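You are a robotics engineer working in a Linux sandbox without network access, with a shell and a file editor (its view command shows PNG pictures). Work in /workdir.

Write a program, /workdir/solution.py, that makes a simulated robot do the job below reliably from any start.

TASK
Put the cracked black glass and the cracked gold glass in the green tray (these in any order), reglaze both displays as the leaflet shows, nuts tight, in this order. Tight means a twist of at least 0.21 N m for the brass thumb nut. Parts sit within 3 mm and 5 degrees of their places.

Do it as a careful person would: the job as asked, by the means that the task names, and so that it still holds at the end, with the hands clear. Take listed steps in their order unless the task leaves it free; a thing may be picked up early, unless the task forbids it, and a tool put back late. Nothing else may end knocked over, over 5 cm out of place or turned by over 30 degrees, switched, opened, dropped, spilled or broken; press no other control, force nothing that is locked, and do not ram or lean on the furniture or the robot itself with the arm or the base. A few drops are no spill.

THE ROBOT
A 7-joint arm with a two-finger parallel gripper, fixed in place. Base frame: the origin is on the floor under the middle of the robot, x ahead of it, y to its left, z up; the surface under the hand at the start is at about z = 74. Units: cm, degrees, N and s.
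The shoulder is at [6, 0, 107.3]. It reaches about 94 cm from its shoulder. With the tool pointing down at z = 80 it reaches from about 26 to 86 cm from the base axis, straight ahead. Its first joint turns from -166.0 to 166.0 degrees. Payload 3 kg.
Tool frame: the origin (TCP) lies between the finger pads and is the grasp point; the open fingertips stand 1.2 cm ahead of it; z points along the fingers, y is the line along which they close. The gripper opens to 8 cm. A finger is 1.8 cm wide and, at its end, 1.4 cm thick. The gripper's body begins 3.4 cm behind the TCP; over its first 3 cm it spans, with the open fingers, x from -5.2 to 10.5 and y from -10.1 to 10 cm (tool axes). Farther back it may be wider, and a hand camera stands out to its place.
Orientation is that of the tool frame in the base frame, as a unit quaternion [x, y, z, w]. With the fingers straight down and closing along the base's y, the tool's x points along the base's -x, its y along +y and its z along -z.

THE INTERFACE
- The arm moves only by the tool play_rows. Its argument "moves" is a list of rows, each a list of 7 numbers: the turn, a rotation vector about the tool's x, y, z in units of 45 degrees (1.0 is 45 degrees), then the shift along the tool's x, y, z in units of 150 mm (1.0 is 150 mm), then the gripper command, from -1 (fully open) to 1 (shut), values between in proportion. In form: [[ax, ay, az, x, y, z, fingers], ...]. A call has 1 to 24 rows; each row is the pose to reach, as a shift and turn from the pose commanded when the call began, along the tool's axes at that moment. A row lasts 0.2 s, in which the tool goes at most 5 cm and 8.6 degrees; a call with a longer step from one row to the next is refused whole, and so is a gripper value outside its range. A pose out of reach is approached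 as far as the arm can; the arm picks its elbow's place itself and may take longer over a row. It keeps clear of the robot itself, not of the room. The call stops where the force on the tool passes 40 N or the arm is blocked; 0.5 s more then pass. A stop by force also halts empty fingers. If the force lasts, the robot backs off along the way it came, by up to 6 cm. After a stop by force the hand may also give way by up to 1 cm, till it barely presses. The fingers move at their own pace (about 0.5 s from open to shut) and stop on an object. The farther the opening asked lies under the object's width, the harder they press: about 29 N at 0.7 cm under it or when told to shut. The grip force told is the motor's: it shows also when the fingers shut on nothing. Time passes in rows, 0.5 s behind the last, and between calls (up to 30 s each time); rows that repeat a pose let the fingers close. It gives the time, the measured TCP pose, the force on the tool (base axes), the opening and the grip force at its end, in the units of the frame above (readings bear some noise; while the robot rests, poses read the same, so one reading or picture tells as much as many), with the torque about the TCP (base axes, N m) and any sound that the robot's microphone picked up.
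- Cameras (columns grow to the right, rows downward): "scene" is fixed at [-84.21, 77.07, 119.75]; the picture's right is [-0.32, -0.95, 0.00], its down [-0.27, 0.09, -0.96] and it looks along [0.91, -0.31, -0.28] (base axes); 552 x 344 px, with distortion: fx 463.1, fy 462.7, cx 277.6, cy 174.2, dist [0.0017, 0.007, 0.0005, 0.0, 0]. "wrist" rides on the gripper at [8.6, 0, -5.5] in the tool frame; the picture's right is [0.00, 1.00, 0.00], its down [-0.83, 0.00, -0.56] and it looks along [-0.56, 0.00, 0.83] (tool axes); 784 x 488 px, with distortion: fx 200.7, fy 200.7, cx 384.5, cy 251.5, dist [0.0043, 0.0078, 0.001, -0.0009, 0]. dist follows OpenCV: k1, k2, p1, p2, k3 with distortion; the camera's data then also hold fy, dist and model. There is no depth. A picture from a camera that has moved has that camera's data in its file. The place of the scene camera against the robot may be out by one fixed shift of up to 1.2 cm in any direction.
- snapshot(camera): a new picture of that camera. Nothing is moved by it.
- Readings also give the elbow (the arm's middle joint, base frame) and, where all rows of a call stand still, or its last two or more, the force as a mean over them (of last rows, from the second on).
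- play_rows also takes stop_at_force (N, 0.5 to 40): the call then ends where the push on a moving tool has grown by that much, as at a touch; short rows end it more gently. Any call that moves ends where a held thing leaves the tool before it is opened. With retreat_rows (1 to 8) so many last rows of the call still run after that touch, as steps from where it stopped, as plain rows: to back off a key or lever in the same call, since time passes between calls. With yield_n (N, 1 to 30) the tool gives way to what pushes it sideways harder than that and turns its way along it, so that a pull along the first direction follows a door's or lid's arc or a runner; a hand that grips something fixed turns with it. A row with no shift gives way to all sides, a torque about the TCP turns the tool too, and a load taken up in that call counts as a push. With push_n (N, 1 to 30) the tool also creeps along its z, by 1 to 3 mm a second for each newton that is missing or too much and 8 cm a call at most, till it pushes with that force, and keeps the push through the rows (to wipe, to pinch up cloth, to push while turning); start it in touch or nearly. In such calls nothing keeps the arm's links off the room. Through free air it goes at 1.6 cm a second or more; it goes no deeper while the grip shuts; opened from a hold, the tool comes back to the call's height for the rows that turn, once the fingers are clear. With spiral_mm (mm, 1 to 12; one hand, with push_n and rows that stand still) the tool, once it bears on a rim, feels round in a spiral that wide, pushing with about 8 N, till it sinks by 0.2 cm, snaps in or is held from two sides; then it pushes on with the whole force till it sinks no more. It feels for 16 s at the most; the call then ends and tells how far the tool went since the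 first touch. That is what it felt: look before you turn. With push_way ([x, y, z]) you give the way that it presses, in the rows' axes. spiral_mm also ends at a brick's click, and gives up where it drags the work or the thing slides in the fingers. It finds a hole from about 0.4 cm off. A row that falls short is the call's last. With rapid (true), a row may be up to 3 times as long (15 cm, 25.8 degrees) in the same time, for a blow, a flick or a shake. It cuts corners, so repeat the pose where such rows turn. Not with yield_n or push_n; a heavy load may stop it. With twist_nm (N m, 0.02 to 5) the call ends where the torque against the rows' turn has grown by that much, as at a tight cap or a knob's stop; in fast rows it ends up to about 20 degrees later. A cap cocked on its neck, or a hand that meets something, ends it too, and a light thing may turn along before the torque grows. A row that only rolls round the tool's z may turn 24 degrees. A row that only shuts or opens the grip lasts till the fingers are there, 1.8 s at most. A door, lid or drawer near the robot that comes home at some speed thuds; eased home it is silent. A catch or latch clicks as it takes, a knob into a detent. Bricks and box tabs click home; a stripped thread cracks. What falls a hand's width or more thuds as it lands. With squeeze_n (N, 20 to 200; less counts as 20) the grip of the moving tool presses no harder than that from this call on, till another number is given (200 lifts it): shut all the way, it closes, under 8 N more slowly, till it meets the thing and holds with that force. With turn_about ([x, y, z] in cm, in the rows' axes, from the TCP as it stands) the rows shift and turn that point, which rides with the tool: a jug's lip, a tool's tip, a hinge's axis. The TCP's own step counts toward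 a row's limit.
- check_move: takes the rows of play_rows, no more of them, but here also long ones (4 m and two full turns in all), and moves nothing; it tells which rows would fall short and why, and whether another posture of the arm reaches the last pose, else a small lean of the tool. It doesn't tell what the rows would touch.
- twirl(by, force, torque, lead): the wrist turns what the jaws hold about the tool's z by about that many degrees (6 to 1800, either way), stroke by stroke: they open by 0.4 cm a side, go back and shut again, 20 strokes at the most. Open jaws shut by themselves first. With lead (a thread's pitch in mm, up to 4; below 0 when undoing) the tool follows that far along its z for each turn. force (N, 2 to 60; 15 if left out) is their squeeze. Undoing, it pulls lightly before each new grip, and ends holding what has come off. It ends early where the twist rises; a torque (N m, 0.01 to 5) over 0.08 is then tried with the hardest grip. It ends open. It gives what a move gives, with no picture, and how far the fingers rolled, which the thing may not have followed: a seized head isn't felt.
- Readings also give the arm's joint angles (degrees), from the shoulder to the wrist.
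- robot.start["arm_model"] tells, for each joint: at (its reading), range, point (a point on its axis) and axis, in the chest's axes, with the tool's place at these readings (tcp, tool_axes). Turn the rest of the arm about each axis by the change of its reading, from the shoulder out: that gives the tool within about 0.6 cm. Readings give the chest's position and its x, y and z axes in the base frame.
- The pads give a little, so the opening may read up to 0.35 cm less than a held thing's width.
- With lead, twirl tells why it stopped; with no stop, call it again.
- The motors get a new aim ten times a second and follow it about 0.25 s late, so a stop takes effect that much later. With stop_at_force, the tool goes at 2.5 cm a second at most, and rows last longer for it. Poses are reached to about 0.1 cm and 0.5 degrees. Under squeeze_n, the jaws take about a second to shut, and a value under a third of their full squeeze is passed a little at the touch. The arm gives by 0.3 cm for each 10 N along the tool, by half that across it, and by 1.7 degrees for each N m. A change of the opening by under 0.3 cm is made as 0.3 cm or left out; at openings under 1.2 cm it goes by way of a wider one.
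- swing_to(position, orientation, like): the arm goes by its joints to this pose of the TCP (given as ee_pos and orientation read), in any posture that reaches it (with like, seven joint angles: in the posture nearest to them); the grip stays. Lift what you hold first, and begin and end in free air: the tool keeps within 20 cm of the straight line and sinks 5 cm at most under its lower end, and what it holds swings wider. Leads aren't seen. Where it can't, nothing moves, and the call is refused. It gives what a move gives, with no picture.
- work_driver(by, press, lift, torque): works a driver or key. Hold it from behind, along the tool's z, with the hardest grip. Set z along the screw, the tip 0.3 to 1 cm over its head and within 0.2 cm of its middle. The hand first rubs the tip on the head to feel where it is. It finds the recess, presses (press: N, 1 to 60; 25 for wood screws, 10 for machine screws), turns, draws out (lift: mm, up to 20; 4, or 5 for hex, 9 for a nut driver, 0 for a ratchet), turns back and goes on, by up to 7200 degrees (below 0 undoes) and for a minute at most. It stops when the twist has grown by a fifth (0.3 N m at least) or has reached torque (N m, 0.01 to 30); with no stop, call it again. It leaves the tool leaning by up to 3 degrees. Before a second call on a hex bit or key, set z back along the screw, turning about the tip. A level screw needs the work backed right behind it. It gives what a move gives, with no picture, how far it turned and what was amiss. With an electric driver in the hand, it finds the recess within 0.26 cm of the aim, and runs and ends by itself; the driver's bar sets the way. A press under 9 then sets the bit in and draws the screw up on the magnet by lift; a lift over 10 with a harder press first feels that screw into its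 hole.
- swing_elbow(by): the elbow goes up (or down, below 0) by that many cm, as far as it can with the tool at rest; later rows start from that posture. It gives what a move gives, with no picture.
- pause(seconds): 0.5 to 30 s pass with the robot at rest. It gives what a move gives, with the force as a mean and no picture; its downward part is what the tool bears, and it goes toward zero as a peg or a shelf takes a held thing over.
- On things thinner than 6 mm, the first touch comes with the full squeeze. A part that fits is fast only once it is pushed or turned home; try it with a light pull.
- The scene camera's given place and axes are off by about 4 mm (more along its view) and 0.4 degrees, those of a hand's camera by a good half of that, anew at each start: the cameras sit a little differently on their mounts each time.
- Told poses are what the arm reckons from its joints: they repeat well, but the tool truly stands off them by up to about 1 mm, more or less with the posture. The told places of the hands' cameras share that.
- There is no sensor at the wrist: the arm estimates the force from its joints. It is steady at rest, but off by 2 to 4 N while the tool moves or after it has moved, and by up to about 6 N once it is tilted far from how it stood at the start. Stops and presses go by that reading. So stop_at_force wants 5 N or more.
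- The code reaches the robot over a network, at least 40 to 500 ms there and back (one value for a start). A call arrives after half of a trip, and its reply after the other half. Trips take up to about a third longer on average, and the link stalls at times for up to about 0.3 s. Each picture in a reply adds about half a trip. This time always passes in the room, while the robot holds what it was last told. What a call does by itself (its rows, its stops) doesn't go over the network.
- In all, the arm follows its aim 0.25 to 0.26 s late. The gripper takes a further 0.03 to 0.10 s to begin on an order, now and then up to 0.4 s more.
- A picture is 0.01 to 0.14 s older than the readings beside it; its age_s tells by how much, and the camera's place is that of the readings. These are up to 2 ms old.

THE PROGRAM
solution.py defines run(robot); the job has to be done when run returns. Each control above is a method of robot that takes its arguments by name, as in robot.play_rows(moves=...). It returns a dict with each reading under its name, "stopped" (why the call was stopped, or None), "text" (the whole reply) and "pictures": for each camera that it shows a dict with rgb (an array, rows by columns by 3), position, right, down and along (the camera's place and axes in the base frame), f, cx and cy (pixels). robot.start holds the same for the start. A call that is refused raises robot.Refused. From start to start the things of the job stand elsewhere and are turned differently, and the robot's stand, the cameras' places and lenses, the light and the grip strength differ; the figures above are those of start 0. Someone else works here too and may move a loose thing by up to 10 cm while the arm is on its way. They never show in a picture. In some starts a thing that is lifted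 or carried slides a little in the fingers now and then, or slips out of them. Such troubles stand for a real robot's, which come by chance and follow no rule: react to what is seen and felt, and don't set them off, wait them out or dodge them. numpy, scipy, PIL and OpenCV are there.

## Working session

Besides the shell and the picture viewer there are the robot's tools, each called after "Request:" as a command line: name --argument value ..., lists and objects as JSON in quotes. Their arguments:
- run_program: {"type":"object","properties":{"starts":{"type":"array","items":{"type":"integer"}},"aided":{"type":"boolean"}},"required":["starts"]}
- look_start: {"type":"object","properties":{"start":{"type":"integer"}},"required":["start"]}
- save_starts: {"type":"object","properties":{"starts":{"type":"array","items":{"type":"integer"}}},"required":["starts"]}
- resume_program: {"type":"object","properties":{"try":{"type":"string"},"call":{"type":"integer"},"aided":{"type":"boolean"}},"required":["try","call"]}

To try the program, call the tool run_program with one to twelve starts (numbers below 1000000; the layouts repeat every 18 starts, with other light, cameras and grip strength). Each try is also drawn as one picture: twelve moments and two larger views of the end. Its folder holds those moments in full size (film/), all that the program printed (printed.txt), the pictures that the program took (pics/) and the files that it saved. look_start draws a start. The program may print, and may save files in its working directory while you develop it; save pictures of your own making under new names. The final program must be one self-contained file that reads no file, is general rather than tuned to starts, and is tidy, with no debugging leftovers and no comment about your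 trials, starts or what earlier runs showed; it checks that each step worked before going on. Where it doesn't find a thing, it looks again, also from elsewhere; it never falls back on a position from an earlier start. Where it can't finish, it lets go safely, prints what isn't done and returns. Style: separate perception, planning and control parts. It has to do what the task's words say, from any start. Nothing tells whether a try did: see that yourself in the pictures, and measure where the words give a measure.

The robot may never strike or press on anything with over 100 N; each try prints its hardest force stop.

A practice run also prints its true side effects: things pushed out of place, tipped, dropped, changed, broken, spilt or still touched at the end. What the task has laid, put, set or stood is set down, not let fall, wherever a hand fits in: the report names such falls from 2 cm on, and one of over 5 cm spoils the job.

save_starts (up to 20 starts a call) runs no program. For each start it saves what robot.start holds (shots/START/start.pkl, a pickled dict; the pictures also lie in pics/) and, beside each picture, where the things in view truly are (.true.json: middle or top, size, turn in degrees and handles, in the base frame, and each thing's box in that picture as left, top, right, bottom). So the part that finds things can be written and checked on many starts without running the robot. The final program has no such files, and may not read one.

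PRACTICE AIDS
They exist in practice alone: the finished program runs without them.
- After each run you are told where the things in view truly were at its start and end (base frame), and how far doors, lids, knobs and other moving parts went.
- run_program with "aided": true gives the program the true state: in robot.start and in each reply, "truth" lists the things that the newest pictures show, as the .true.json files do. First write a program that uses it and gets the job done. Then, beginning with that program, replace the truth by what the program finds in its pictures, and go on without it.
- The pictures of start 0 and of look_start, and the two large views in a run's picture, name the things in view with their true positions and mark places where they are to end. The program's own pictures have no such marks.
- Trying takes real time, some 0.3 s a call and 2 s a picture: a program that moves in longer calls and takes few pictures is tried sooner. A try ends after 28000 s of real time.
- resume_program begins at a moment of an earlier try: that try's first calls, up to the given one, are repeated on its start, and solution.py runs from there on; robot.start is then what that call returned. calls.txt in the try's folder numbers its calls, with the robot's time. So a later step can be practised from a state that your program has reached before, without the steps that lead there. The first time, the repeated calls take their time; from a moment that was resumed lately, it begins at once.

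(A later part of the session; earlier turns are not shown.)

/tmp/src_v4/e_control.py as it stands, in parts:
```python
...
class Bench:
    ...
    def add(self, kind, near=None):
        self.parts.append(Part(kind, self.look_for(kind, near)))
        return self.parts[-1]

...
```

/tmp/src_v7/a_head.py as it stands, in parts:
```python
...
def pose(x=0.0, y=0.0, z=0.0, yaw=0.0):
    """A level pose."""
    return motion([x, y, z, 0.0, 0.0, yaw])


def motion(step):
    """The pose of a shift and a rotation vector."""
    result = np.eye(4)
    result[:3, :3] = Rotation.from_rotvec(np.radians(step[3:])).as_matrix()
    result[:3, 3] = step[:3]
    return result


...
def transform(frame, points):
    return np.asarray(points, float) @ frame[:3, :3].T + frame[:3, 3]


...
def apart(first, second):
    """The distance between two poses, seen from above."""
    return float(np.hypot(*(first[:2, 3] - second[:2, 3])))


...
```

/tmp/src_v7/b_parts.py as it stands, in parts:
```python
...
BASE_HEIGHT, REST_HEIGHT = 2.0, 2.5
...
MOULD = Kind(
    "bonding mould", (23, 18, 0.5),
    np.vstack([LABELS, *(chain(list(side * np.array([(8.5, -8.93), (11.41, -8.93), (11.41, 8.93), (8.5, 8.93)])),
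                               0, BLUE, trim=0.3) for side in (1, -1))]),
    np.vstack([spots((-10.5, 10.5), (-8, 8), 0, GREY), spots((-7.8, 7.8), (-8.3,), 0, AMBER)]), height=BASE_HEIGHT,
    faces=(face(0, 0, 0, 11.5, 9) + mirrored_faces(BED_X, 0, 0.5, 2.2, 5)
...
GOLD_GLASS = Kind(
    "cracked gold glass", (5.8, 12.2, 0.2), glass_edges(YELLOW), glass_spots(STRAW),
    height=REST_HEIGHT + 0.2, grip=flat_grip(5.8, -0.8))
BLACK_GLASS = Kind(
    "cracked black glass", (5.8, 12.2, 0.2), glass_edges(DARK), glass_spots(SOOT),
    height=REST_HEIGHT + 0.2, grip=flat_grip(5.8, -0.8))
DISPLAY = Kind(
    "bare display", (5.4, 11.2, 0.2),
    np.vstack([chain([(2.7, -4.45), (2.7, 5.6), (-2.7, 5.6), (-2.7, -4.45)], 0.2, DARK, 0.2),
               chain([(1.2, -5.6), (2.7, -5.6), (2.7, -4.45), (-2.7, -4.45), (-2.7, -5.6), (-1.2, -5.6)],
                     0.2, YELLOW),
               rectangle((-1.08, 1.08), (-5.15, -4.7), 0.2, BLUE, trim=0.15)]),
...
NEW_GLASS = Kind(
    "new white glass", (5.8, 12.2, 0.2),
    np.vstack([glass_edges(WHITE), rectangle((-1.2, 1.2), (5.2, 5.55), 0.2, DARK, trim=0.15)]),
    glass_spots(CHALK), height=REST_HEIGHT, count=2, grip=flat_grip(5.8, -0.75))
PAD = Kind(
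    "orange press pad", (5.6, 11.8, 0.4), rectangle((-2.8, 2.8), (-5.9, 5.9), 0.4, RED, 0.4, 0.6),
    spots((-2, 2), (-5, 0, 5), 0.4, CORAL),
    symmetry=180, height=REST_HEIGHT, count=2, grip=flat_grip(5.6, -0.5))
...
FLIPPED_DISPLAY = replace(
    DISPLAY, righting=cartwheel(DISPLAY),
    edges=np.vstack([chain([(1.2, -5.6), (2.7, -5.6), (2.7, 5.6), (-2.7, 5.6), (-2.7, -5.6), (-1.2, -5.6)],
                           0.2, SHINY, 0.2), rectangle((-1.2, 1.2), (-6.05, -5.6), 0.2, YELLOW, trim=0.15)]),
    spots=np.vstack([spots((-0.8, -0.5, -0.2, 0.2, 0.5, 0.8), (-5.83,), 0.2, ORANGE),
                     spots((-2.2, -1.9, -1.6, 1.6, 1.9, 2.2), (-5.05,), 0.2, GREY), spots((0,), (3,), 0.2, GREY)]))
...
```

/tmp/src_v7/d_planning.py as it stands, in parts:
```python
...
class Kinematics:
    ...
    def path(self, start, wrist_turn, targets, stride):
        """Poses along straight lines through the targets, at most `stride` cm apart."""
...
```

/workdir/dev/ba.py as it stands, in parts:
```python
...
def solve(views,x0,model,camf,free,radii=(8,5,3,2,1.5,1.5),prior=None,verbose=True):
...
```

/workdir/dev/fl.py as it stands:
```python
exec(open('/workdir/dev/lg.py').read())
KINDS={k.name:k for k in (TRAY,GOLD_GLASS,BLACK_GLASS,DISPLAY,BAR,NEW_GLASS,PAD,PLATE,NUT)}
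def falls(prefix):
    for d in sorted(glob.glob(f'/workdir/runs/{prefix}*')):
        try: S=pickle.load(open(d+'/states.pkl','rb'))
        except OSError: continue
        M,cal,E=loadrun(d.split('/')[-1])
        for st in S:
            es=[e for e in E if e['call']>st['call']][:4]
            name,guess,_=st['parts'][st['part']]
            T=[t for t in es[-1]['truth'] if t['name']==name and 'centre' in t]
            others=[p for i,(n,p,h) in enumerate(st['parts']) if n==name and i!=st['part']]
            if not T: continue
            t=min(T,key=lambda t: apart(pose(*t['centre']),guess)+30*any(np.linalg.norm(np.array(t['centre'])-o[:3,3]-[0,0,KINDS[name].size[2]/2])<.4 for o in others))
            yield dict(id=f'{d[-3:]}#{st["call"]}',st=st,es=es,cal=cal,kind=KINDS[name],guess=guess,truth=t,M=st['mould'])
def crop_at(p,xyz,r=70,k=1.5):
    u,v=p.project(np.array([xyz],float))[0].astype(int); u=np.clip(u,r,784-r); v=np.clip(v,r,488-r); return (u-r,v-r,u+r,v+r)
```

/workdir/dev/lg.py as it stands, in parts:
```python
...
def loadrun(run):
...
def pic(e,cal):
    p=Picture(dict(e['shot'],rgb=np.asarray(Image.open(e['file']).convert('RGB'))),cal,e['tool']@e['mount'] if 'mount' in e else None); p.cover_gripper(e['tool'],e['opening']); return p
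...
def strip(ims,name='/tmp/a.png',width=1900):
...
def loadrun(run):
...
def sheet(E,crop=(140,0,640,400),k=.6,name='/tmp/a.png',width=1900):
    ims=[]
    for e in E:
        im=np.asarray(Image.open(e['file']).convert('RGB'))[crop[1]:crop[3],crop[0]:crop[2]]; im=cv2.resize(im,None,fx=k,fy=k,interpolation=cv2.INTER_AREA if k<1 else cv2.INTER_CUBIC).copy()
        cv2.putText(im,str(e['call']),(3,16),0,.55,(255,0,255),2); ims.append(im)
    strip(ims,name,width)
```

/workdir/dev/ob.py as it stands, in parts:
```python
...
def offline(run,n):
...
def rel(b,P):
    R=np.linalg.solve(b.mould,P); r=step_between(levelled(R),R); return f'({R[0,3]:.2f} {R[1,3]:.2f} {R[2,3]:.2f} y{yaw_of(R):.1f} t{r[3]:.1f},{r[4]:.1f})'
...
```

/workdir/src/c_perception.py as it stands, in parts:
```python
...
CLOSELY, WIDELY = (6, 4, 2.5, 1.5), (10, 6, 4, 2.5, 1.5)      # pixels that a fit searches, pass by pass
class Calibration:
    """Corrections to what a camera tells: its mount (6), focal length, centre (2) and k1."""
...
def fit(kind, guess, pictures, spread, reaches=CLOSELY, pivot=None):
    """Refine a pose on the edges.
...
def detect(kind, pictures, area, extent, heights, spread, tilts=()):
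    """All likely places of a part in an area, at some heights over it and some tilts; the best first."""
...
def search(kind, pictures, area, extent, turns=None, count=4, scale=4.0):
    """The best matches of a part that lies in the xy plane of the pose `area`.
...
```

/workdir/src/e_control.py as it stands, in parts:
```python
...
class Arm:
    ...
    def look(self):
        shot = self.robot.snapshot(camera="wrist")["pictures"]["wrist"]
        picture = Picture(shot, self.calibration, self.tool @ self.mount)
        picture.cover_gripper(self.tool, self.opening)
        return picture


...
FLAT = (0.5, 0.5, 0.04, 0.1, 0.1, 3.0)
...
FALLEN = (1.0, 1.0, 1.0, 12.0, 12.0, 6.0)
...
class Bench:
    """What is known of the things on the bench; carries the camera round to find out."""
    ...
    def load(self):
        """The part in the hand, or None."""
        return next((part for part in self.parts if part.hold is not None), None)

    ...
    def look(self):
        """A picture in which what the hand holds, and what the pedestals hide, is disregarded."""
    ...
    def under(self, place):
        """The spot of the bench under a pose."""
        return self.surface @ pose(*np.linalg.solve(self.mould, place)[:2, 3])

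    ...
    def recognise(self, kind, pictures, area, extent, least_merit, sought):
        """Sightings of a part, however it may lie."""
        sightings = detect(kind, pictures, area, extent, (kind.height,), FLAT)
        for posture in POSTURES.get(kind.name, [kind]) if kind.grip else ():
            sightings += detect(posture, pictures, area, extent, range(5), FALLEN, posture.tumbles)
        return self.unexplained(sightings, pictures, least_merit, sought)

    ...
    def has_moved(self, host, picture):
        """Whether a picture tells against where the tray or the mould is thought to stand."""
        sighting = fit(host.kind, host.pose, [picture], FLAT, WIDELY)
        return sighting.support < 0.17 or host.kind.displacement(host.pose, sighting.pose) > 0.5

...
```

View /tmp/a.png

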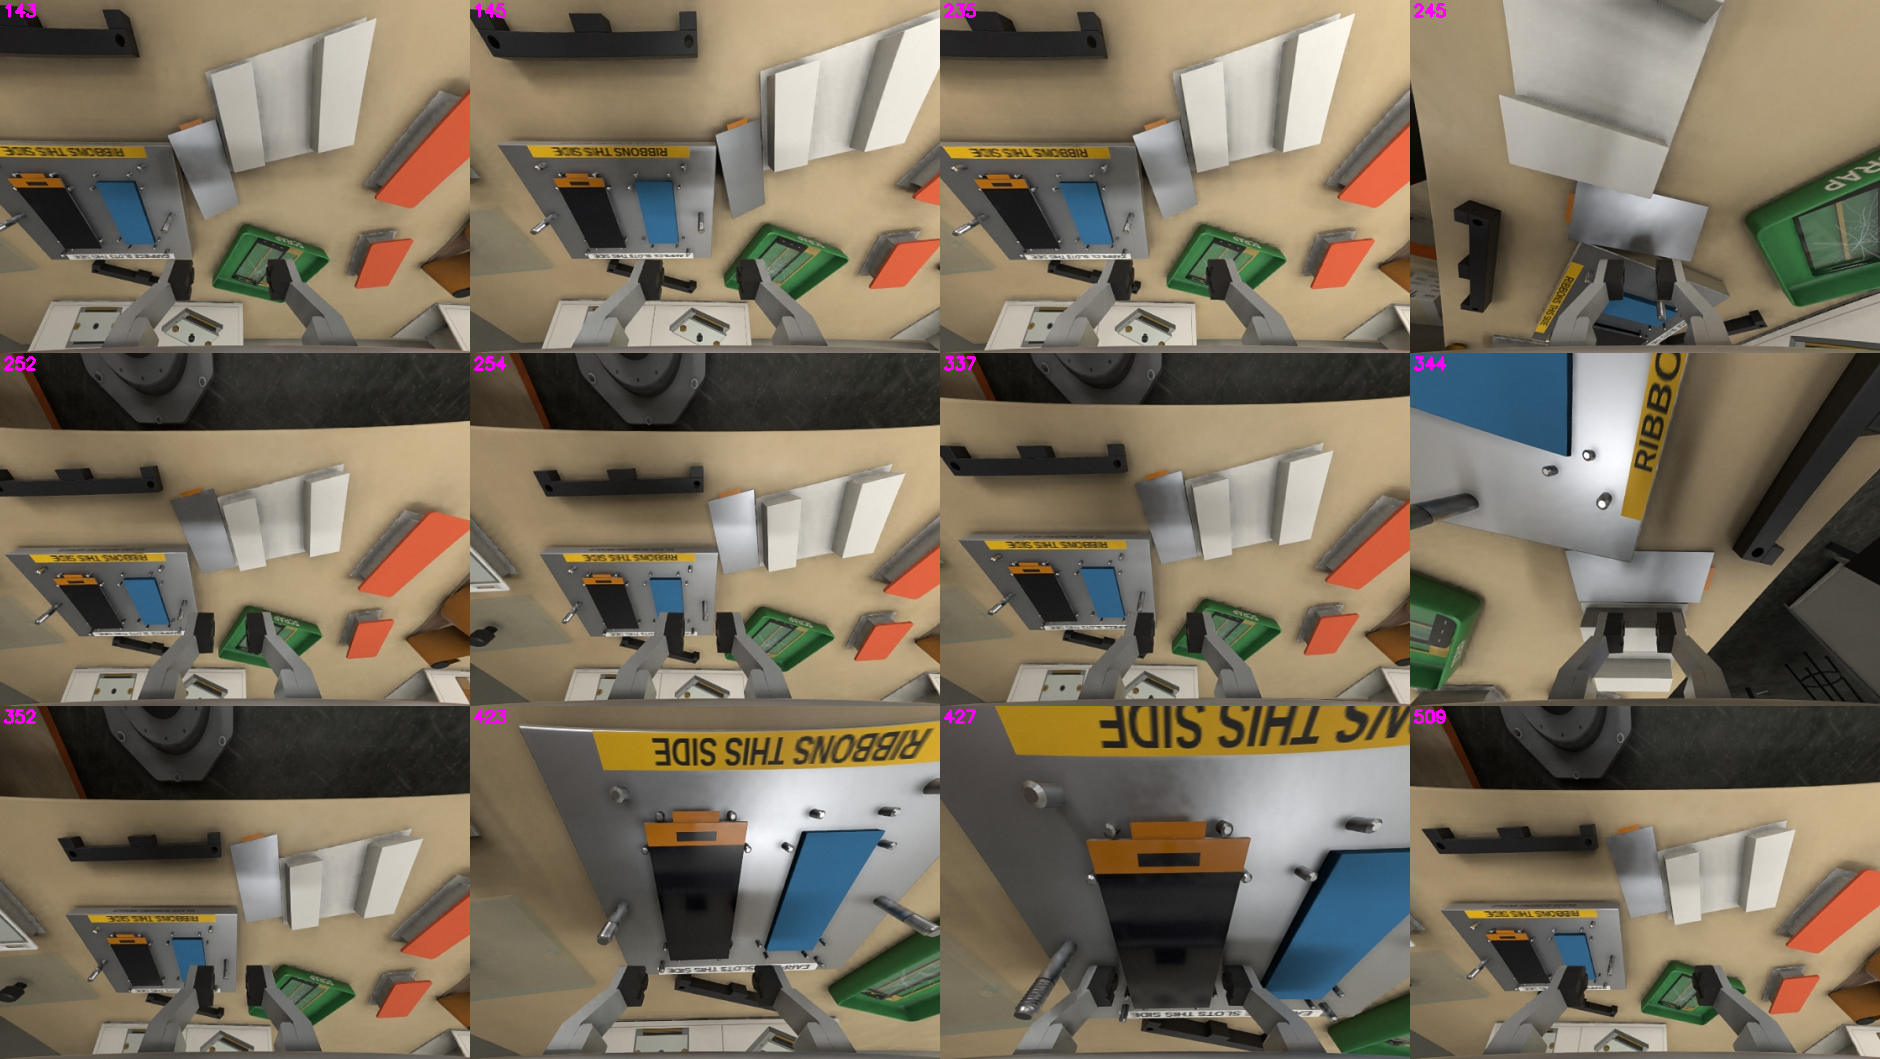

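```bash
cd /workdir && cat > /tmp/v2.py <<'E'
exec(open('/workdir/dev/ob.py').read())
M,cal,E=loadrun('068_start711'); D={e['call']:e for e in E}
sheet([D[c] for c in (612,621,795,805,819,836,929,935,945,953,961,966,969,974,976,981)],crop=(110,0,670,420),k=.84)
E
python3 /tmp/v2.py
```

```text
(no output)
```

View /tmp/a.png

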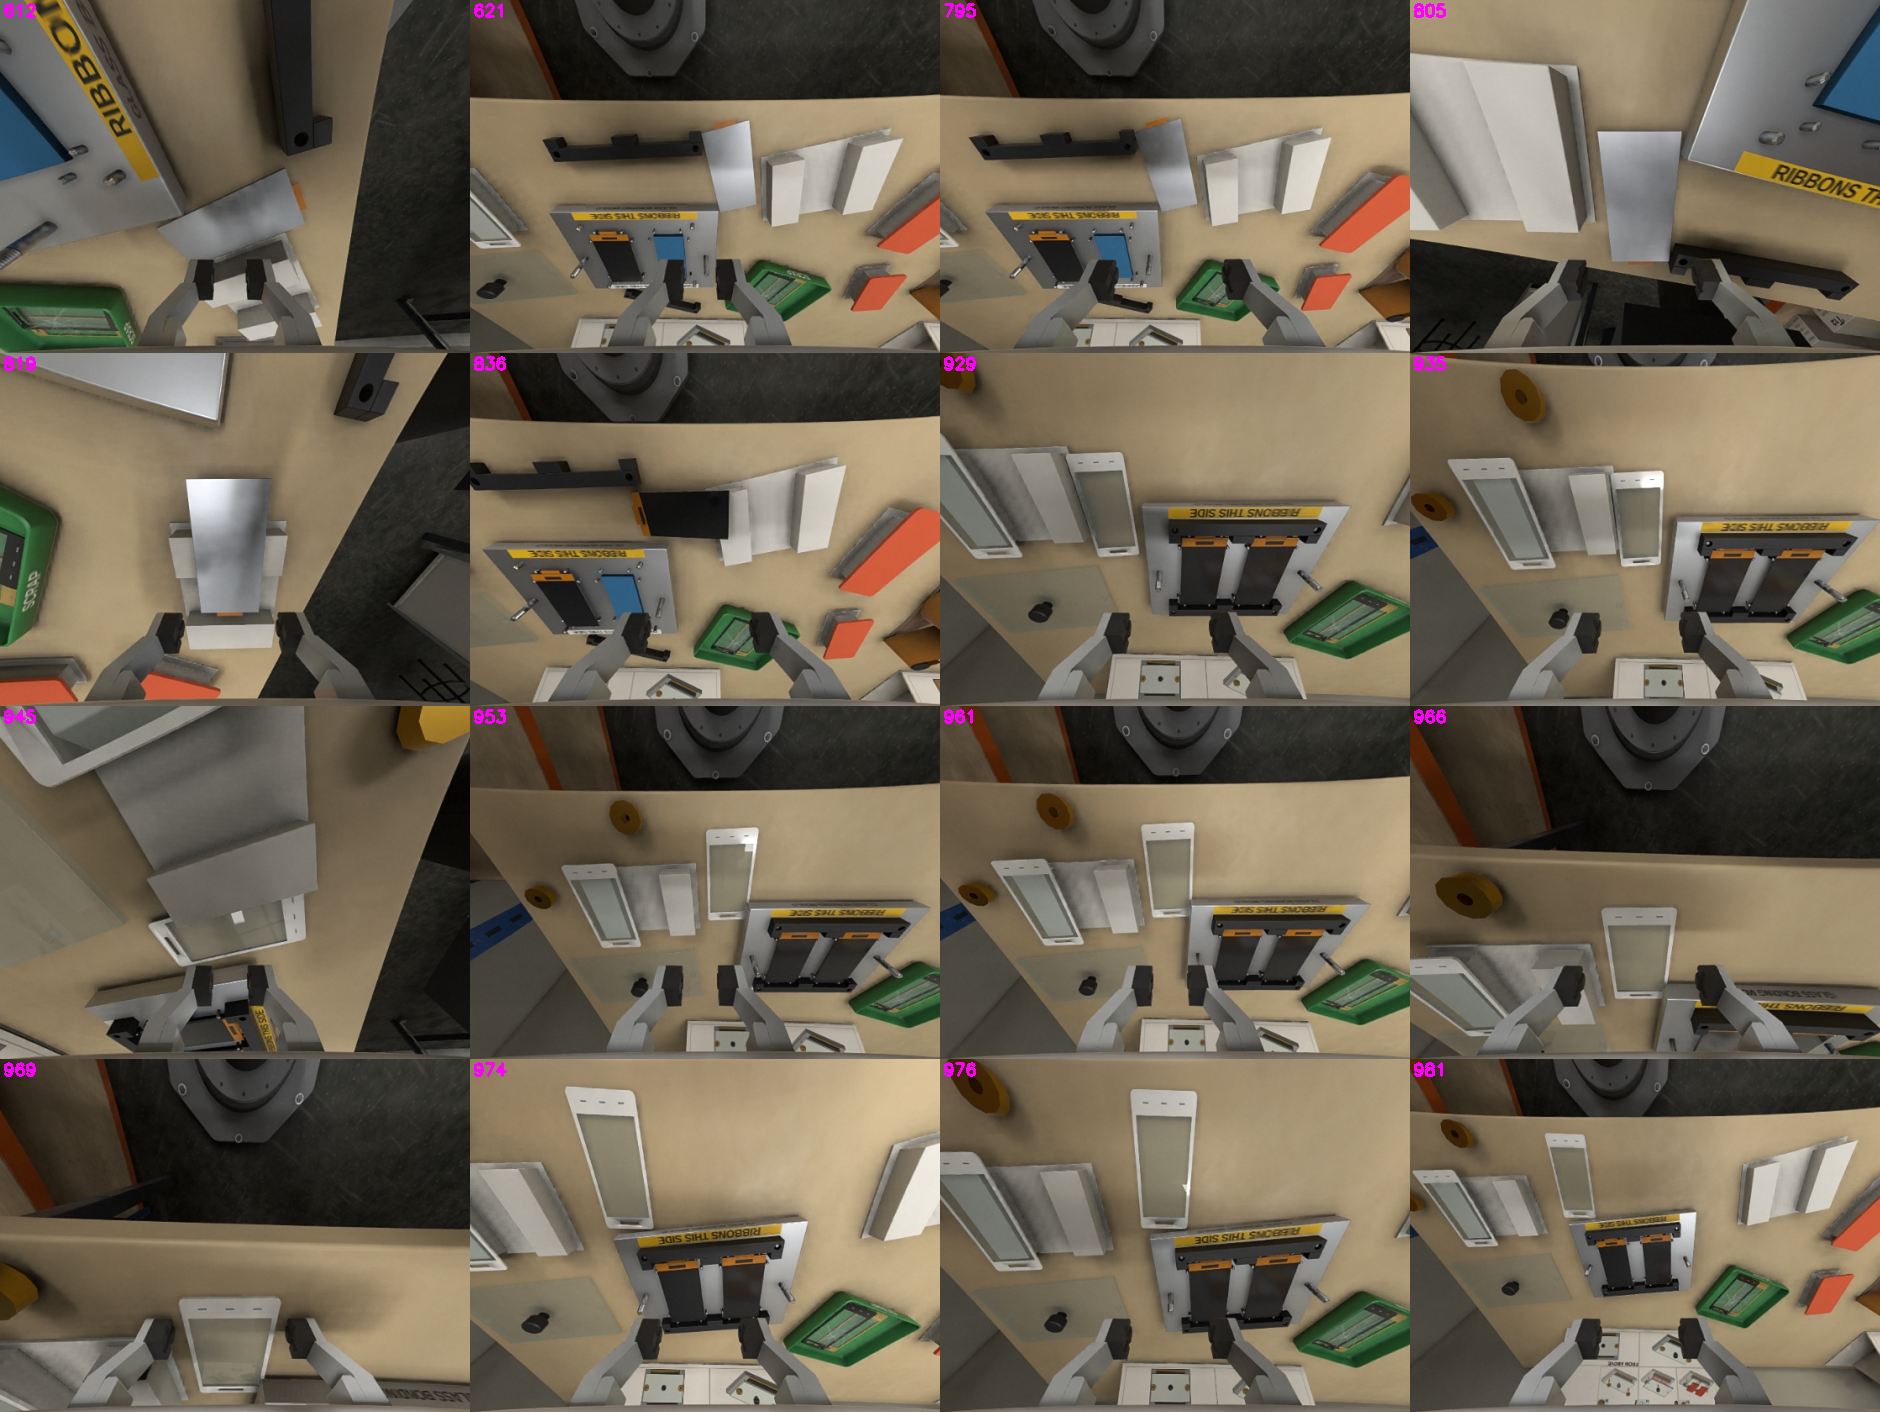

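```bash
cd /workdir && cat > /tmp/v2.py <<'E'
exec(open('/workdir/dev/ob.py').read())
def callmap(run):
    d=glob.glob(f'/workdir/runs/{run}*')[0]; L=[l.split() for l in open(d+'/calls.txt')]
    snaps=[int(l[0]) for l in L if l[-1]=='snapshot']
    fs=sorted(int(f.split('/')[-1].split('_')[0]) for f in glob.glob(d+'/pics/*_wrist.png'))[1:]
    return dict(zip(fs,snaps)),L
m,L=callmap('068_start711'); print([(k,m[k]) for k in (137,143,924,929,966,969,974)])
print(L[m[969]-2:m[974]])
m,L=callmap('068_start703'); print([(k,v) for k,v in m.items() if 205<k<232]); print(L[m[227]-8:m[227]])
b,part,seat=offline('068_start711',6)
M,cal,E=loadrun('068_start711'); D={e['call']:e for e in E}
def bl(e):
    b.arm.look=lambda: pic(e,cal); return b.look()
ps=[bl(D[c]) for c in (974,976)]; area=b.under(M@pose(6.5,-7))
print([(rel(b,x.pose),round(float(x.merit),2)) for x in detect(NEW_GLASS,ps,area,(15,15),range(5),FALLEN,NEW_GLASS.tumbles)[:4]])
print([(rel(b,x.pose),round(float(x.merit),2)) for x in b.recognise(NEW_GLASS,ps,area,(15,15),.2,part)])
s=fit(MOULD,M,ps,FLAT,WIDELY); print(rel(b,s.pose),s.merit,s.support, [b.has_moved(b.fixture,p) for p in ps])
print([(rel(b,x.pose),round(float(x.merit),2)) for x in detect(MOULD,ps,M,(5,5),(0,),FLAT)])
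E
python3 /tmp/v2.py
```

```text
[(137, 113), (143, 118), (924, 859), (929, 864), (966, 900), (969, 903), (974, 908)]
[['902', '2012.3', 's', 'play_rows'], ['903', '2012.5', 's', 'snapshot'], ['904', '2014.0', 's', 'play_rows'], ['905', '2015.3', 's', 'play_rows'], ['906', '2018.1', 's', 'play_rows'], ['907', '2019.7', 's', 'play_rows'], ['908', '2019.9', 's', 'snapshot']]
[(208, 174), (211, 177), (215, 180), (221, 186), (227, 191), (229, 193), (231, 195)]
[['184', '365.4', 's', 'play_rows'], ['185', '368.6', 's', 'play_rows'], ['186', '369.1', 's', 'snapshot'], ['187', '371.2', 's', 'play_rows'], ['188', '372.8', 's', 'play_rows'], ['189', '375.5', 's', 'play_rows'], ['190', '377.4', 's', 'play_rows'], ['191', '377.9', 's', 'snapshot']]
[('(11.09 -13.57 -2.04 y-1.3 t0.2,1.0)', 0.95), ('(-4.09 -5.39 -1.03 y-80.3 t-6.5,-6.7)', 0.37), ('(-4.96 -0.40 -1.92 y104.7 t10.7,19.1)', 0.34), ('(6.24 0.90 -0.93 y-83.9 t-0.0,1.0)', 0.31)]
[('(10.64 -13.21 0.47 y-0.5 t-0.0,-0.0)', 0.25)]
(0.72 1.09 -0.00 y5.4 t0.2,-0.1) 0.8423090502199737 0.8423090502199737 [np.True_, np.True_]
[('(0.72 1.09 -0.01 y5.4 t0.2,-0.1)', 0.84)]
```

```bash
cd /workdir && cat > solution.py <<'E'
def run(robot):
    print(robot.start['text'][:900])
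    robot.snapshot(camera='wrist'); robot.snapshot(camera='scene')
E
```

```text
(no output)
```

Request:
resume_program --try "068_start711" --call 906

```text
start 711: the program ran to its end; ended at 2019 s after 2 calls; force stops 1, the hardest at 45 N; side effects: none; picture: runs/071_start711/film.png
truly, at the start (base frame, cm): cracked black glass middle [40.0, 39.3, 76.8], turned -76.0 degrees; scrap top [64.1, 35.3, 74.4], turned -112.0 degrees; cracked gold glass middle [42.1, 30.3, 76.8], turned -76.0 degrees; bare display middle [38.4, 38.9, 76.6], turned -76.0 degrees; new white glass middle [42.2, -9.6, 76.6], turned -88.0 degrees; orange press pad middle [43.7, 50.8, 76.7], turned -105.0 degrees; black guide bar middle [67.2, 11.9, 74.7], turned -116.0 degrees; bare display middle [40.6, 30.0, 76.6], turned -76.0 degrees; new white glass middle [42.6, -18.8, 76.6], turned -88.0 degrees; orange press pad middle [61.6, 53.7, 76.7], turned -79.0 degrees; black guide bar middle [34.3, 12.1, 74.7], turned -88.0 degrees; clear press plate middle [59.2, -18.1, 75.7], turned 96.0 degrees; brass thumb nut middle [41.2, -27.7, 74.7], turned 131.0 degrees; brass thumb nut middle [32.2, -14.3, 74.7], turned 80.0 degrees; bonding mould middle [51.5, 11.1, 76.8], turned -90.0 degrees; display rest middle [39.5, 34.4, 75.2], turned -76.0 degrees
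truly, at the end (base frame, cm): cracked black glass middle [63.4, 33.9, 74.7], turned -113.0 degrees; scrap top [64.1, 35.3, 74.4], turned -113.0 degrees; cracked gold glass middle [64.6, 36.8, 74.5], turned -112.0 degrees; bare display middle [52.2, 14.5, 76.7], turned -85.0 degrees; new white glass middle [38.0, 0.0, 74.1], turned -91.0 degrees; orange press pad middle [43.7, 50.8, 76.7], turned -105.0 degrees; black guide bar middle [58.9, 11.0, 76.7], turned -84.0 degrees; bare display middle [53.0, 6.2, 76.7], turned -84.0 degrees; new white glass middle [42.5, -18.8, 76.6], turned -88.0 degrees; orange press pad middle [61.6, 53.7, 76.7], turned -79.0 degrees; black guide bar middle [46.3, 9.8, 76.7], turned 95.0 degrees; clear press plate middle [59.2, -18.1, 75.7], turned 96.0 degrees; brass thumb nut middle [41.2, -27.7, 74.7], turned 131.0 degrees; brass thumb nut middle [32.2, -14.3, 74.7], turned 80.0 degrees; bonding mould middle [52.6, 10.4, 76.8], turned -84.0 degrees; new glass rest middle [42.4, -14.2, 75.2], turned -88.0 degrees
t: 2018.1
ee_pos: [40.68, 4.54, 82.39]
orientation: [-0.01, 1.0, -0.001, 0.002]
wrist_force: [-2.1, -2.7, -0.6]
ft_torque: [0.22, -0.45, 0.0]
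grip_width: 5.0
gripper_force: 0.1
joint angles: [23.0, 2.0, -15.0, 164.8, 2.0, 13.0, 5.0]
elbow: [15.19, 1.6, 138.6]
joints allow a turn about the tool's z of: [110.0, -210.0]
chest position: [-0.0, 0.01, 107.31]
chest axes: [[1.0, 0.0, 0.0], [0.0, 1.0, -0.0001], [0.0, 0.0001, 1.0]]
stops so far: 1, the hardest at 45 N
stopped in row 11: the held thing left the tool; the commanded pose is now the measured one
```

Request:
resume_program --try "068_start711" --call 905

```text
start 711: the program ran to its end; ended at 2016 s after 2 calls; force stops 1, the hardest at 45 N; side effects: gp glass0 is still touched; picture: runs/072_start711/film.png
truly, at the start (base frame, cm): cracked black glass middle [40.0, 39.3, 76.8], turned -76.0 degrees; scrap top [64.1, 35.3, 74.4], turned -112.0 degrees; cracked gold glass middle [42.1, 30.3, 76.8], turned -76.0 degrees; bare display middle [38.4, 38.9, 76.6], turned -76.0 degrees; new white glass middle [42.2, -9.6, 76.6], turned -88.0 degrees; orange press pad middle [43.7, 50.8, 76.7], turned -105.0 degrees; black guide bar middle [67.2, 11.9, 74.7], turned -116.0 degrees; bare display middle [40.6, 30.0, 76.6], turned -76.0 degrees; new white glass middle [42.6, -18.8, 76.6], turned -88.0 degrees; orange press pad middle [61.6, 53.7, 76.7], turned -79.0 degrees; black guide bar middle [34.3, 12.1, 74.7], turned -88.0 degrees; clear press plate middle [59.2, -18.1, 75.7], turned 96.0 degrees; brass thumb nut middle [41.2, -27.7, 74.7], turned 131.0 degrees; brass thumb nut middle [32.2, -14.3, 74.7], turned 80.0 degrees; bonding mould middle [51.5, 11.1, 76.8], turned -90.0 degrees; display rest middle [39.5, 34.4, 75.2], turned -76.0 degrees
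truly, at the end (base frame, cm): cracked black glass middle [63.4, 33.9, 74.7], turned -113.0 degrees; scrap top [64.1, 35.3, 74.4], turned -113.0 degrees; cracked gold glass middle [64.6, 36.8, 74.5], turned -112.0 degrees; bare display middle [51.5, 15.3, 76.8], turned -90.0 degrees; new white glass middle [39.4, -3.1, 74.6], turned -88.0 degrees; orange press pad middle [43.7, 50.8, 76.7], turned -105.0 degrees; black guide bar middle [57.9, 11.1, 76.8], turned -90.0 degrees; bare display middle [51.5, 6.9, 76.8], turned -90.0 degrees; new white glass middle [42.5, -18.8, 76.6], turned -88.0 degrees; orange press pad middle [61.6, 53.7, 76.7], turned -79.0 degrees; black guide bar middle [45.1, 11.2, 76.9], turned 90.0 degrees; clear press plate middle [59.2, -18.1, 75.7], turned 96.0 degrees; brass thumb nut middle [41.2, -27.7, 74.7], turned 131.0 degrees; brass thumb nut middle [32.2, -14.3, 74.7], turned 80.0 degrees; new glass rest middle [42.4, -14.2, 75.2], turned -88.0 degrees; bonding mould middle [51.5, 11.1, 77.0], turned -90.0 degrees
t: 2015.3
ee_pos: [35.72, -3.23, 76.03]
orientation: [-0.017, 1.0, -0.002, -0.001]
wrist_force: [-0.6, -0.5, -6.6]
mean force: [-0.72, -0.67, -6.52]
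ft_torque: [0.05, -0.17, 0.06]
grip_width: 5.68
gripper_force: 30.5
joint angles: [-5.7, 15.2, 5.6, 169.1, 21.9, -4.5, -24.1]
elbow: [22.2, -0.81, 135.71]
joints allow a turn about the tool's z of: [180.0, -260.0]
chest position: [0.01, 0.01, 107.31]
chest axes: [[1.0, 0.0, -0.0001], [0.0, 1.0, 0.0], [0.0001, 0.0, 1.0]]
stops so far: 1, the hardest at 45 N
```

```bash
cd /workdir && ls runs/072_start711/pics runs/072_start711/film | tail -22; cat > /tmp/v3.py <<'E'
exec(open('/workdir/dev/lg.py').read())
import glob
def im(f,crop,k): 
    a=np.asarray(Image.open(f).convert('RGB'))[crop[1]:crop[3],crop[0]:crop[2]]; return cv2.resize((255*(a/255)**.7).astype(np.uint8),None,fx=k,fy=k,interpolation=cv2.INTER_CUBIC)
fs=sorted(glob.glob('/workdir/runs/072_start711/pics/*wrist.png'),key=lambda f:int(f.split('/')[-1].split('_')[0]))
d='/workdir/runs/068_start711/pics/'
strip([im(fs[-1],(300,250,700,430),2.3),im(d+'969_wrist.png',(300,250,700,430),2.3),im(d+'945_wrist.png',(180,200,520,420),2.7),im(d+'612_wrist.png',(110,100,470,330),2.6)])
E
python3 /tmp/v3.py
```

```text
runs/072_start711/film:
00_0s.png
01_67s.png
02_115s.png
03_179s.png
04_294s.png
05_466s.png
06_729s.png
07_903s.png
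08_1116s.png
09_1399s.png
10_1740s.png
11_2016s.png

runs/072_start711/pics:
973_wrist.json
973_wrist.png
974_scene.json
974_scene.png
```

View /tmp/a.png

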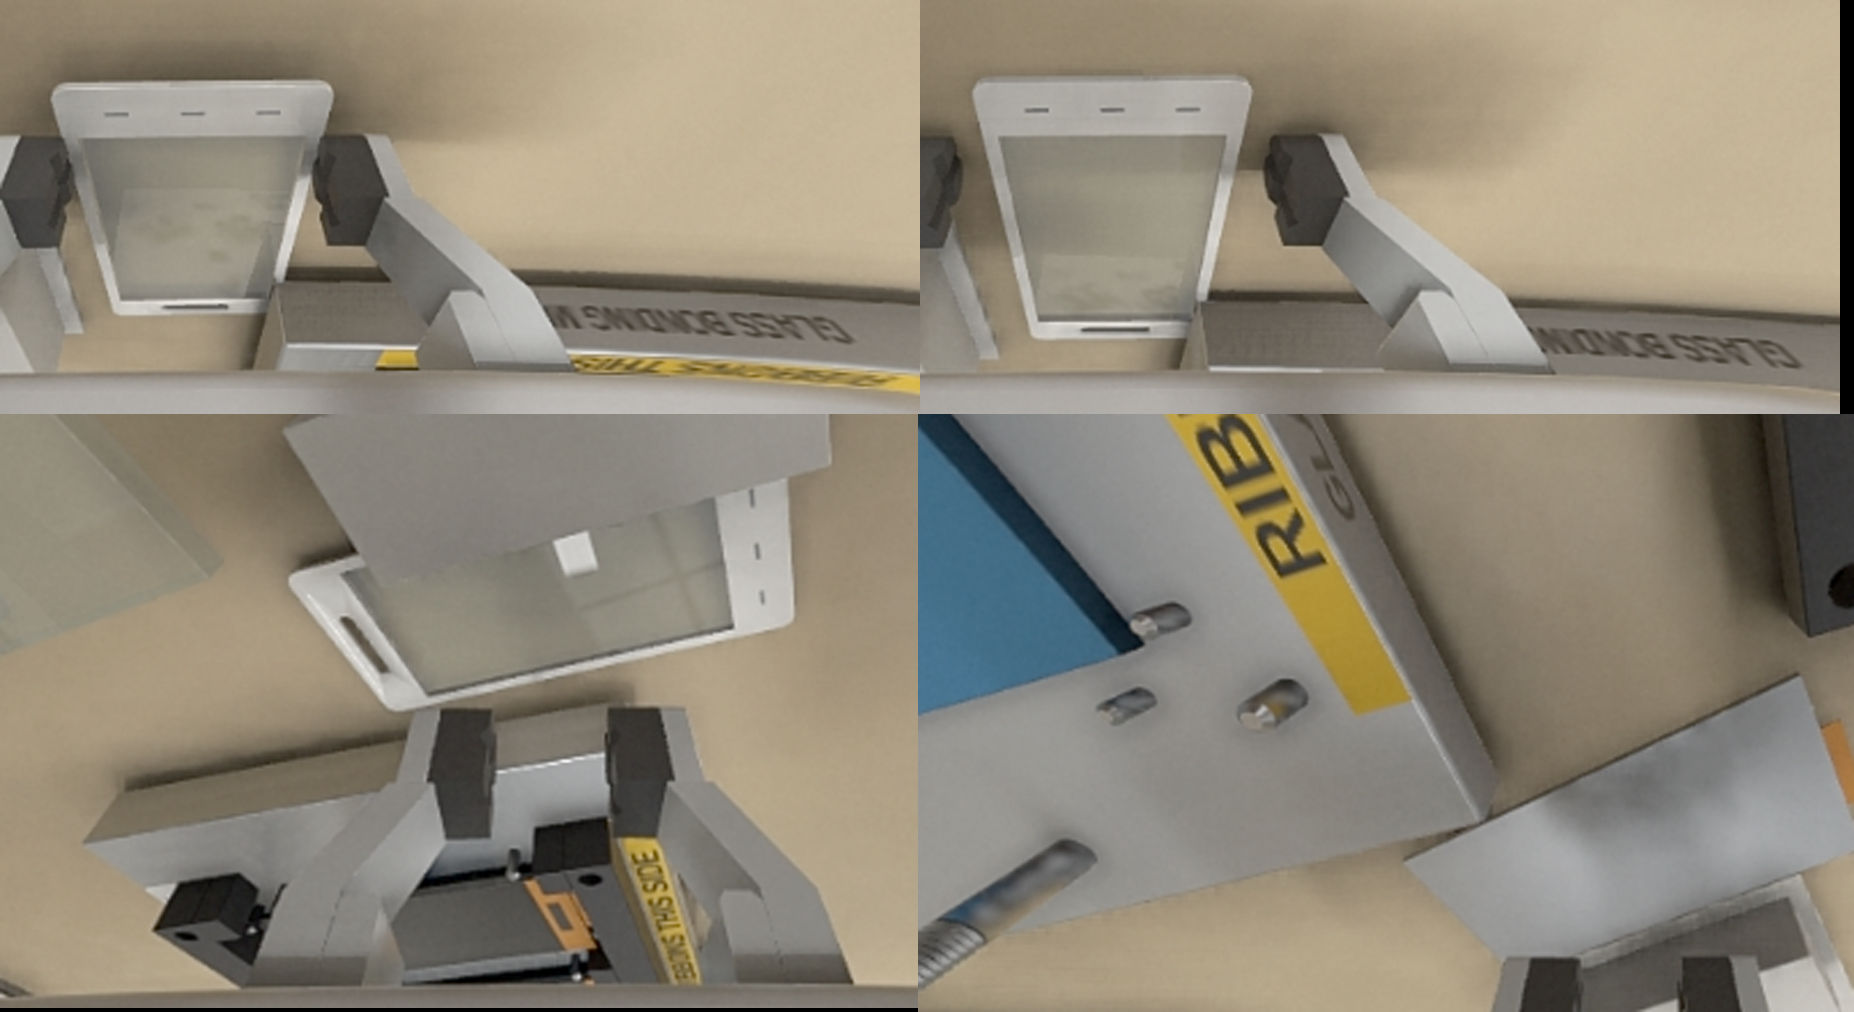

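```bash
cd /workdir && nproc && ls runs/*/states.pkl | wc -l && ls runs/*/log.pkl | wc -l && grep -c "LOOK_FOR" runs/*/trace.txt | grep -v ":0" | wc -l && grep -h "found" runs/0[3-7]*/trace.txt | grep TRUTH | wc -l; python3 - <<'E'
import pickle,glob,collections
c=collections.Counter()
for f in sorted(glob.glob('/workdir/runs/*/log.pkl')):
    try: L=pickle.load(open(f,'rb'))
    except Exception as e: continue
    for e in L:
        if isinstance(e,dict) and ('searches' in e.get('label','') or 'look_for' in e.get('label','') or 'views_of' in e.get('label','')): c[(e['label'],bool(e['truth']))]+=1
print(c)
E
ls dev; du -sh runs
```

```text
2
10
113
101
300
Counter({('look<view<views_of', True): 2434, ('look<view<look_for', True): 712, ('look<view<views_of', False): 335, ('view<look_for<find_again', True): 68, ('view<look_for<add', True): 51, ('view<look_for<find', True): 9, ('view<look_for<lay_displays', True): 4})
ba.py
base0.py
cals.pkl
cam0.py
det.py
dims.py
drop.py
ds.py
errs.py
exp1.py
exp2.py
exp3.py
exp4.py
exp5.py
exp6.py
falls.pkl
falls.py
fl.py
ik.py
lay.py
lg.py
m1.json
m1.py
m2.py
m3.pkl
m3.py
m4.pkl
m4.py
m5.pkl
m5.py
m6.py
mk.py
mk2.py
mont.py
moulds.pkl
ob.py
refit.py
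s1.py
s2.py
s3.py
st.py
sub.py
t1.py
tight1.py
trace.py
9.3G	runs
```

```bash
cd /workdir && cat > dev/fb.py <<'E'
# builds the fall benchmark
exec(open('/workdir/dev/fl.py').read())
import re,os
cases=[];seen=set()
for d in sorted(glob.glob('/workdir/runs/*')):
    if not os.path.exists(d+'/log.pkl') or not os.path.exists(d+'/trace.txt'): continue
    calls=re.findall(r'LOOK_FOR (.*?) #(\d+)',open(d+'/trace.txt').read())
    if not calls: continue
    try: M,cal,E=loadrun(d.split('/')[-1])
    except Exception as e: continue
    if M is None: continue
    for name,n in calls:
        es=[e for e in E if e.get('call',0)>int(n)][:2]
        if name not in KINDS or not KINDS[name].grip or len(es)<2 or not es[0]['truth'] or 'file' not in es[1]: continue
        if max(abs(e['tool'][2,3]-M[2,3]-13) for e in es)>.6 or apart(es[0]['tool'],es[1]['tool'])>9: continue
        near=pose(*(es[0]['tool'][:3,3]+es[1]['tool'][:3,3])/2)@pose(*-M[:2,1])
        for t in es[1]['truth']:
            if t['name']!=name or 'centre' not in t: continue
            c=np.linalg.solve(M,[*t['centre'],1])[:3]; key=(d[-3:],name,*np.round(c/1.5))
            tilt=min(t['tilt'],180-t['tilt']) if 'tilt' in t else 0
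            if abs(np.linalg.solve(M,near)[:2,3]-c[:2]).max()>14 or key in seen: continue
            if tilt<5 and not (KINDS[name].height and c[2]<-1.2): continue
            seen.add(key); cases.append(dict(id=f'{d.split("/")[-1][:3]}_{d.split("start")[1]}#{n}',name=name,es=es,cal=cal.values,M=M,near=near,c=c,t=t))
M,cal,E=loadrun('068_start703'); D={e['call']:e for e in E}
cases.append(dict(id='068_703',name=NEW_GLASS.name,es=[D[227],D[229]],cal=cal.values,M=M,near=M@pose(6.3,-3),c=np.array([13.45,-5.8,-.8]),t=dict(tilt=25,yaw=0)))
pickle.dump(cases,open('/tmp/fb.pkl','wb'))
import collections
for k in KINDS: print(k,sorted(round(c['t'].get('tilt',0)) for c in cases if c['name']==k))
E
python3 dev/fb.py
```

```text
green tray []
cracked gold glass [0, 0, 0, 0, 0, 10, 10, 12, 14, 14, 18, 18]
cracked black glass [0, 0, 2, 2, 4, 4, 15, 15]
bare display [0, 0, 0, 0, 2, 7, 20, 22, 180]
black guide bar [8, 8, 8, 9, 10, 90, 90, 90, 90, 90, 90, 90, 90, 90, 90, 90, 90, 90, 90]
new white glass [0, 0, 0, 2, 5, 17, 17, 17, 17, 17, 17, 17, 17, 17, 17, 17, 17, 17, 21, 21, 21, 23, 25, 26, 161, 177, 180, 180]
orange press pad [2, 3, 17, 19, 22, 31, 34, 36, 37, 47]
clear press plate [8, 17]
brass thumb nut [9, 21, 83]
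```

```bash
cd /workdir && cat > dev/fe.py <<'E'
# evaluates detect on the fall benchmark: fe.py tag [patch files]
exec(open('/workdir/dev/fl.py').read())
from multiprocessing import Pool
cv2.setNumThreads(1)
for f in sys.argv[2:]: exec(open(f).read())
cases=pickle.load(open('/tmp/fb.pkl','rb'))
def one(c):
    cal=Calibration(); cal.values=c['cal']; ps=[pic(e,cal) for e in c['es']]; M=c['M']; kind=KINDS[c['name']]
    if kind is DISPLAY and c['t'].get('tilt',0)>90: kind=FLIPPED_DISPLAY
    area=M@pose(*np.linalg.solve(M,c['near'])[:2,3],-2); t=time.process_time()
    b=Bench(None); b.fixture.pose=M
    S=b.recognise(kind,ps,area,(15,15),.15,None)
    mid=lambda s: np.linalg.solve(M,s.pose@[0,0,s.kind.size[2]/2,1])[:3]
    hit=[s for s in S if np.linalg.norm(mid(s)-c['c'])<1.0]
    tr=[np.linalg.solve(M,[*t['centre'],1])[:3] for t in c['es'][1]['truth'] if t['name']==c['name'] and 'centre' in t]+[c['c']]
    false=[s.merit for s in S if min(np.linalg.norm((mid(s)-x)[:2]) for x in tr)>3]
    return c['id'],c['name'].split()[-1],round(c['t'].get('tilt',0)),round(max((s.merit for s in hit),default=0),2),round(max(false,default=0),2),time.process_time()-t
with Pool(2) as p: R=p.map(one,cases,1)
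pickle.dump(R,open(f'/tmp/fe_{sys.argv[1]}.pkl','wb'))
print('n',len(R),'hit>.3',sum(r[3]>.3 for r in R),'hit>.5',sum(r[3]>.5 for r in R),'false>.3',sum(r[4]>.3 for r in R),'false>.5',sum(r[4]>.5 for r in R),'cpu',np.mean([r[5] for r in R]).round(1))
print([tuple(map(str,r[:5])) for r in R if r[3]<.5 or r[4]>r[3]])
E
export OMP_NUM_THREADS=1 OPENBLAS_NUM_THREADS=1; time python3 dev/fe.py old
```

```text
n 91 hit>.3 87 hit>.5 85 false>.3 66 false>.5 12 cpu 4.4
[('030_203#1426', 'nut', '83', '0.48', '0.41'), ('030_208#395', 'glass', '23', '0', '0.41'), ('043_124#21', 'bar', '90', '0.73', '0.82'), ('043_124#64', 'bar', '90', '0.71', '0.72'), ('048_504#434', 'glass', '17', '0', '0.42'), ('048_508#290', 'bar', '90', '0', '0.6'), ('048_508#306', 'bar', '90', '0.42', '0.6'), ('068_703', 'glass', '25', '0', '0.35')]
real	3m28.252s
user	6m47.654s
sys	0m0.898s
```

```bash
cd /workdir && cat > /tmp/p1.py <<'E'
def tilted(kind, turn):
    edges, spots = kind.edges.copy(), kind.spots.copy()
    for rows in (edges, spots):
        rows[:, :3] = transform(turn, rows[:, :3])
        rows[:, 2] = kind.size[2] + np.round(2 * (rows[:, 2] - kind.size[2])) / 2
    return replace(kind, edges=edges, spots=spots)

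def detect(kind, pictures, area, extent, heights, spread, tilts=()):
    middle = pose(z=kind.size[2] / 2)
    turns = [pose()] + [middle @ motion([0, 0, 0, sign * x, sign * y, 0]) @ np.linalg.inv(middle)
                        for x, y in tilts for sign in (1, -1)]
    guesses = [place @ turn for height in heights
               for score, place in search(kind, pictures, area @ pose(z=height), extent, count=kind.count + 3)
               for turn in turns if score > 0.12]
    if kind.size[2] < 1:
        for turn in turns[1:]:
            dip = -transform(turn, kind.corners)[:, 2].min()
            guesses += [place @ turn for floor in (0, BASE_HEIGHT)
                        for score, place in search(tilted(kind, turn), pictures, area @ pose(z=floor + dip), extent, count=kind.count + 1) if score > 0.12]
    sightings = [fit(kind, g, pictures, spread, WIDELY if tilts else CLOSELY) for g in guesses]
    sightings.sort(key=lambda s: -s.merit)
    sightings += [fit(kind, s.pose @ pose(yaw=180), pictures, spread) for s in sightings[:12] if kind.symmetry == 360]
    distinct = []
    for sighting in sorted(sightings, key=lambda s: -s.merit):
        if all(apart(sighting.pose, other.pose) > 0.8 * min(kind.size[:2]) for other in distinct):
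            distinct.append(sighting)
    return distinct
for k in (GOLD_GLASS,BLACK_GLASS,DISPLAY,NEW_GLASS,PAD,FLIPPED_DISPLAY): k.tumbles=((13,0),(0,22),(0,45))
E
export OMP_NUM_THREADS=1 OPENBLAS_NUM_THREADS=1; time python3 dev/fe.py new /tmp/p1.py
```

```text
n 91 hit>.3 90 hit>.5 88 false>.3 64 false>.5 13 cpu 8.0
[('030_203#1426', 'nut', '83', '0.48', '0.41'), ('043_124#21', 'bar', '90', '0.73', '0.82'), ('043_124#64', 'bar', '90', '0.71', '0.72'), ('048_508#290', 'bar', '90', '0', '0.6'), ('048_508#306', 'bar', '90', '0.42', '0.6')]
real	6m14.849s
user	12m13.828s
sys	0m1.011s
```

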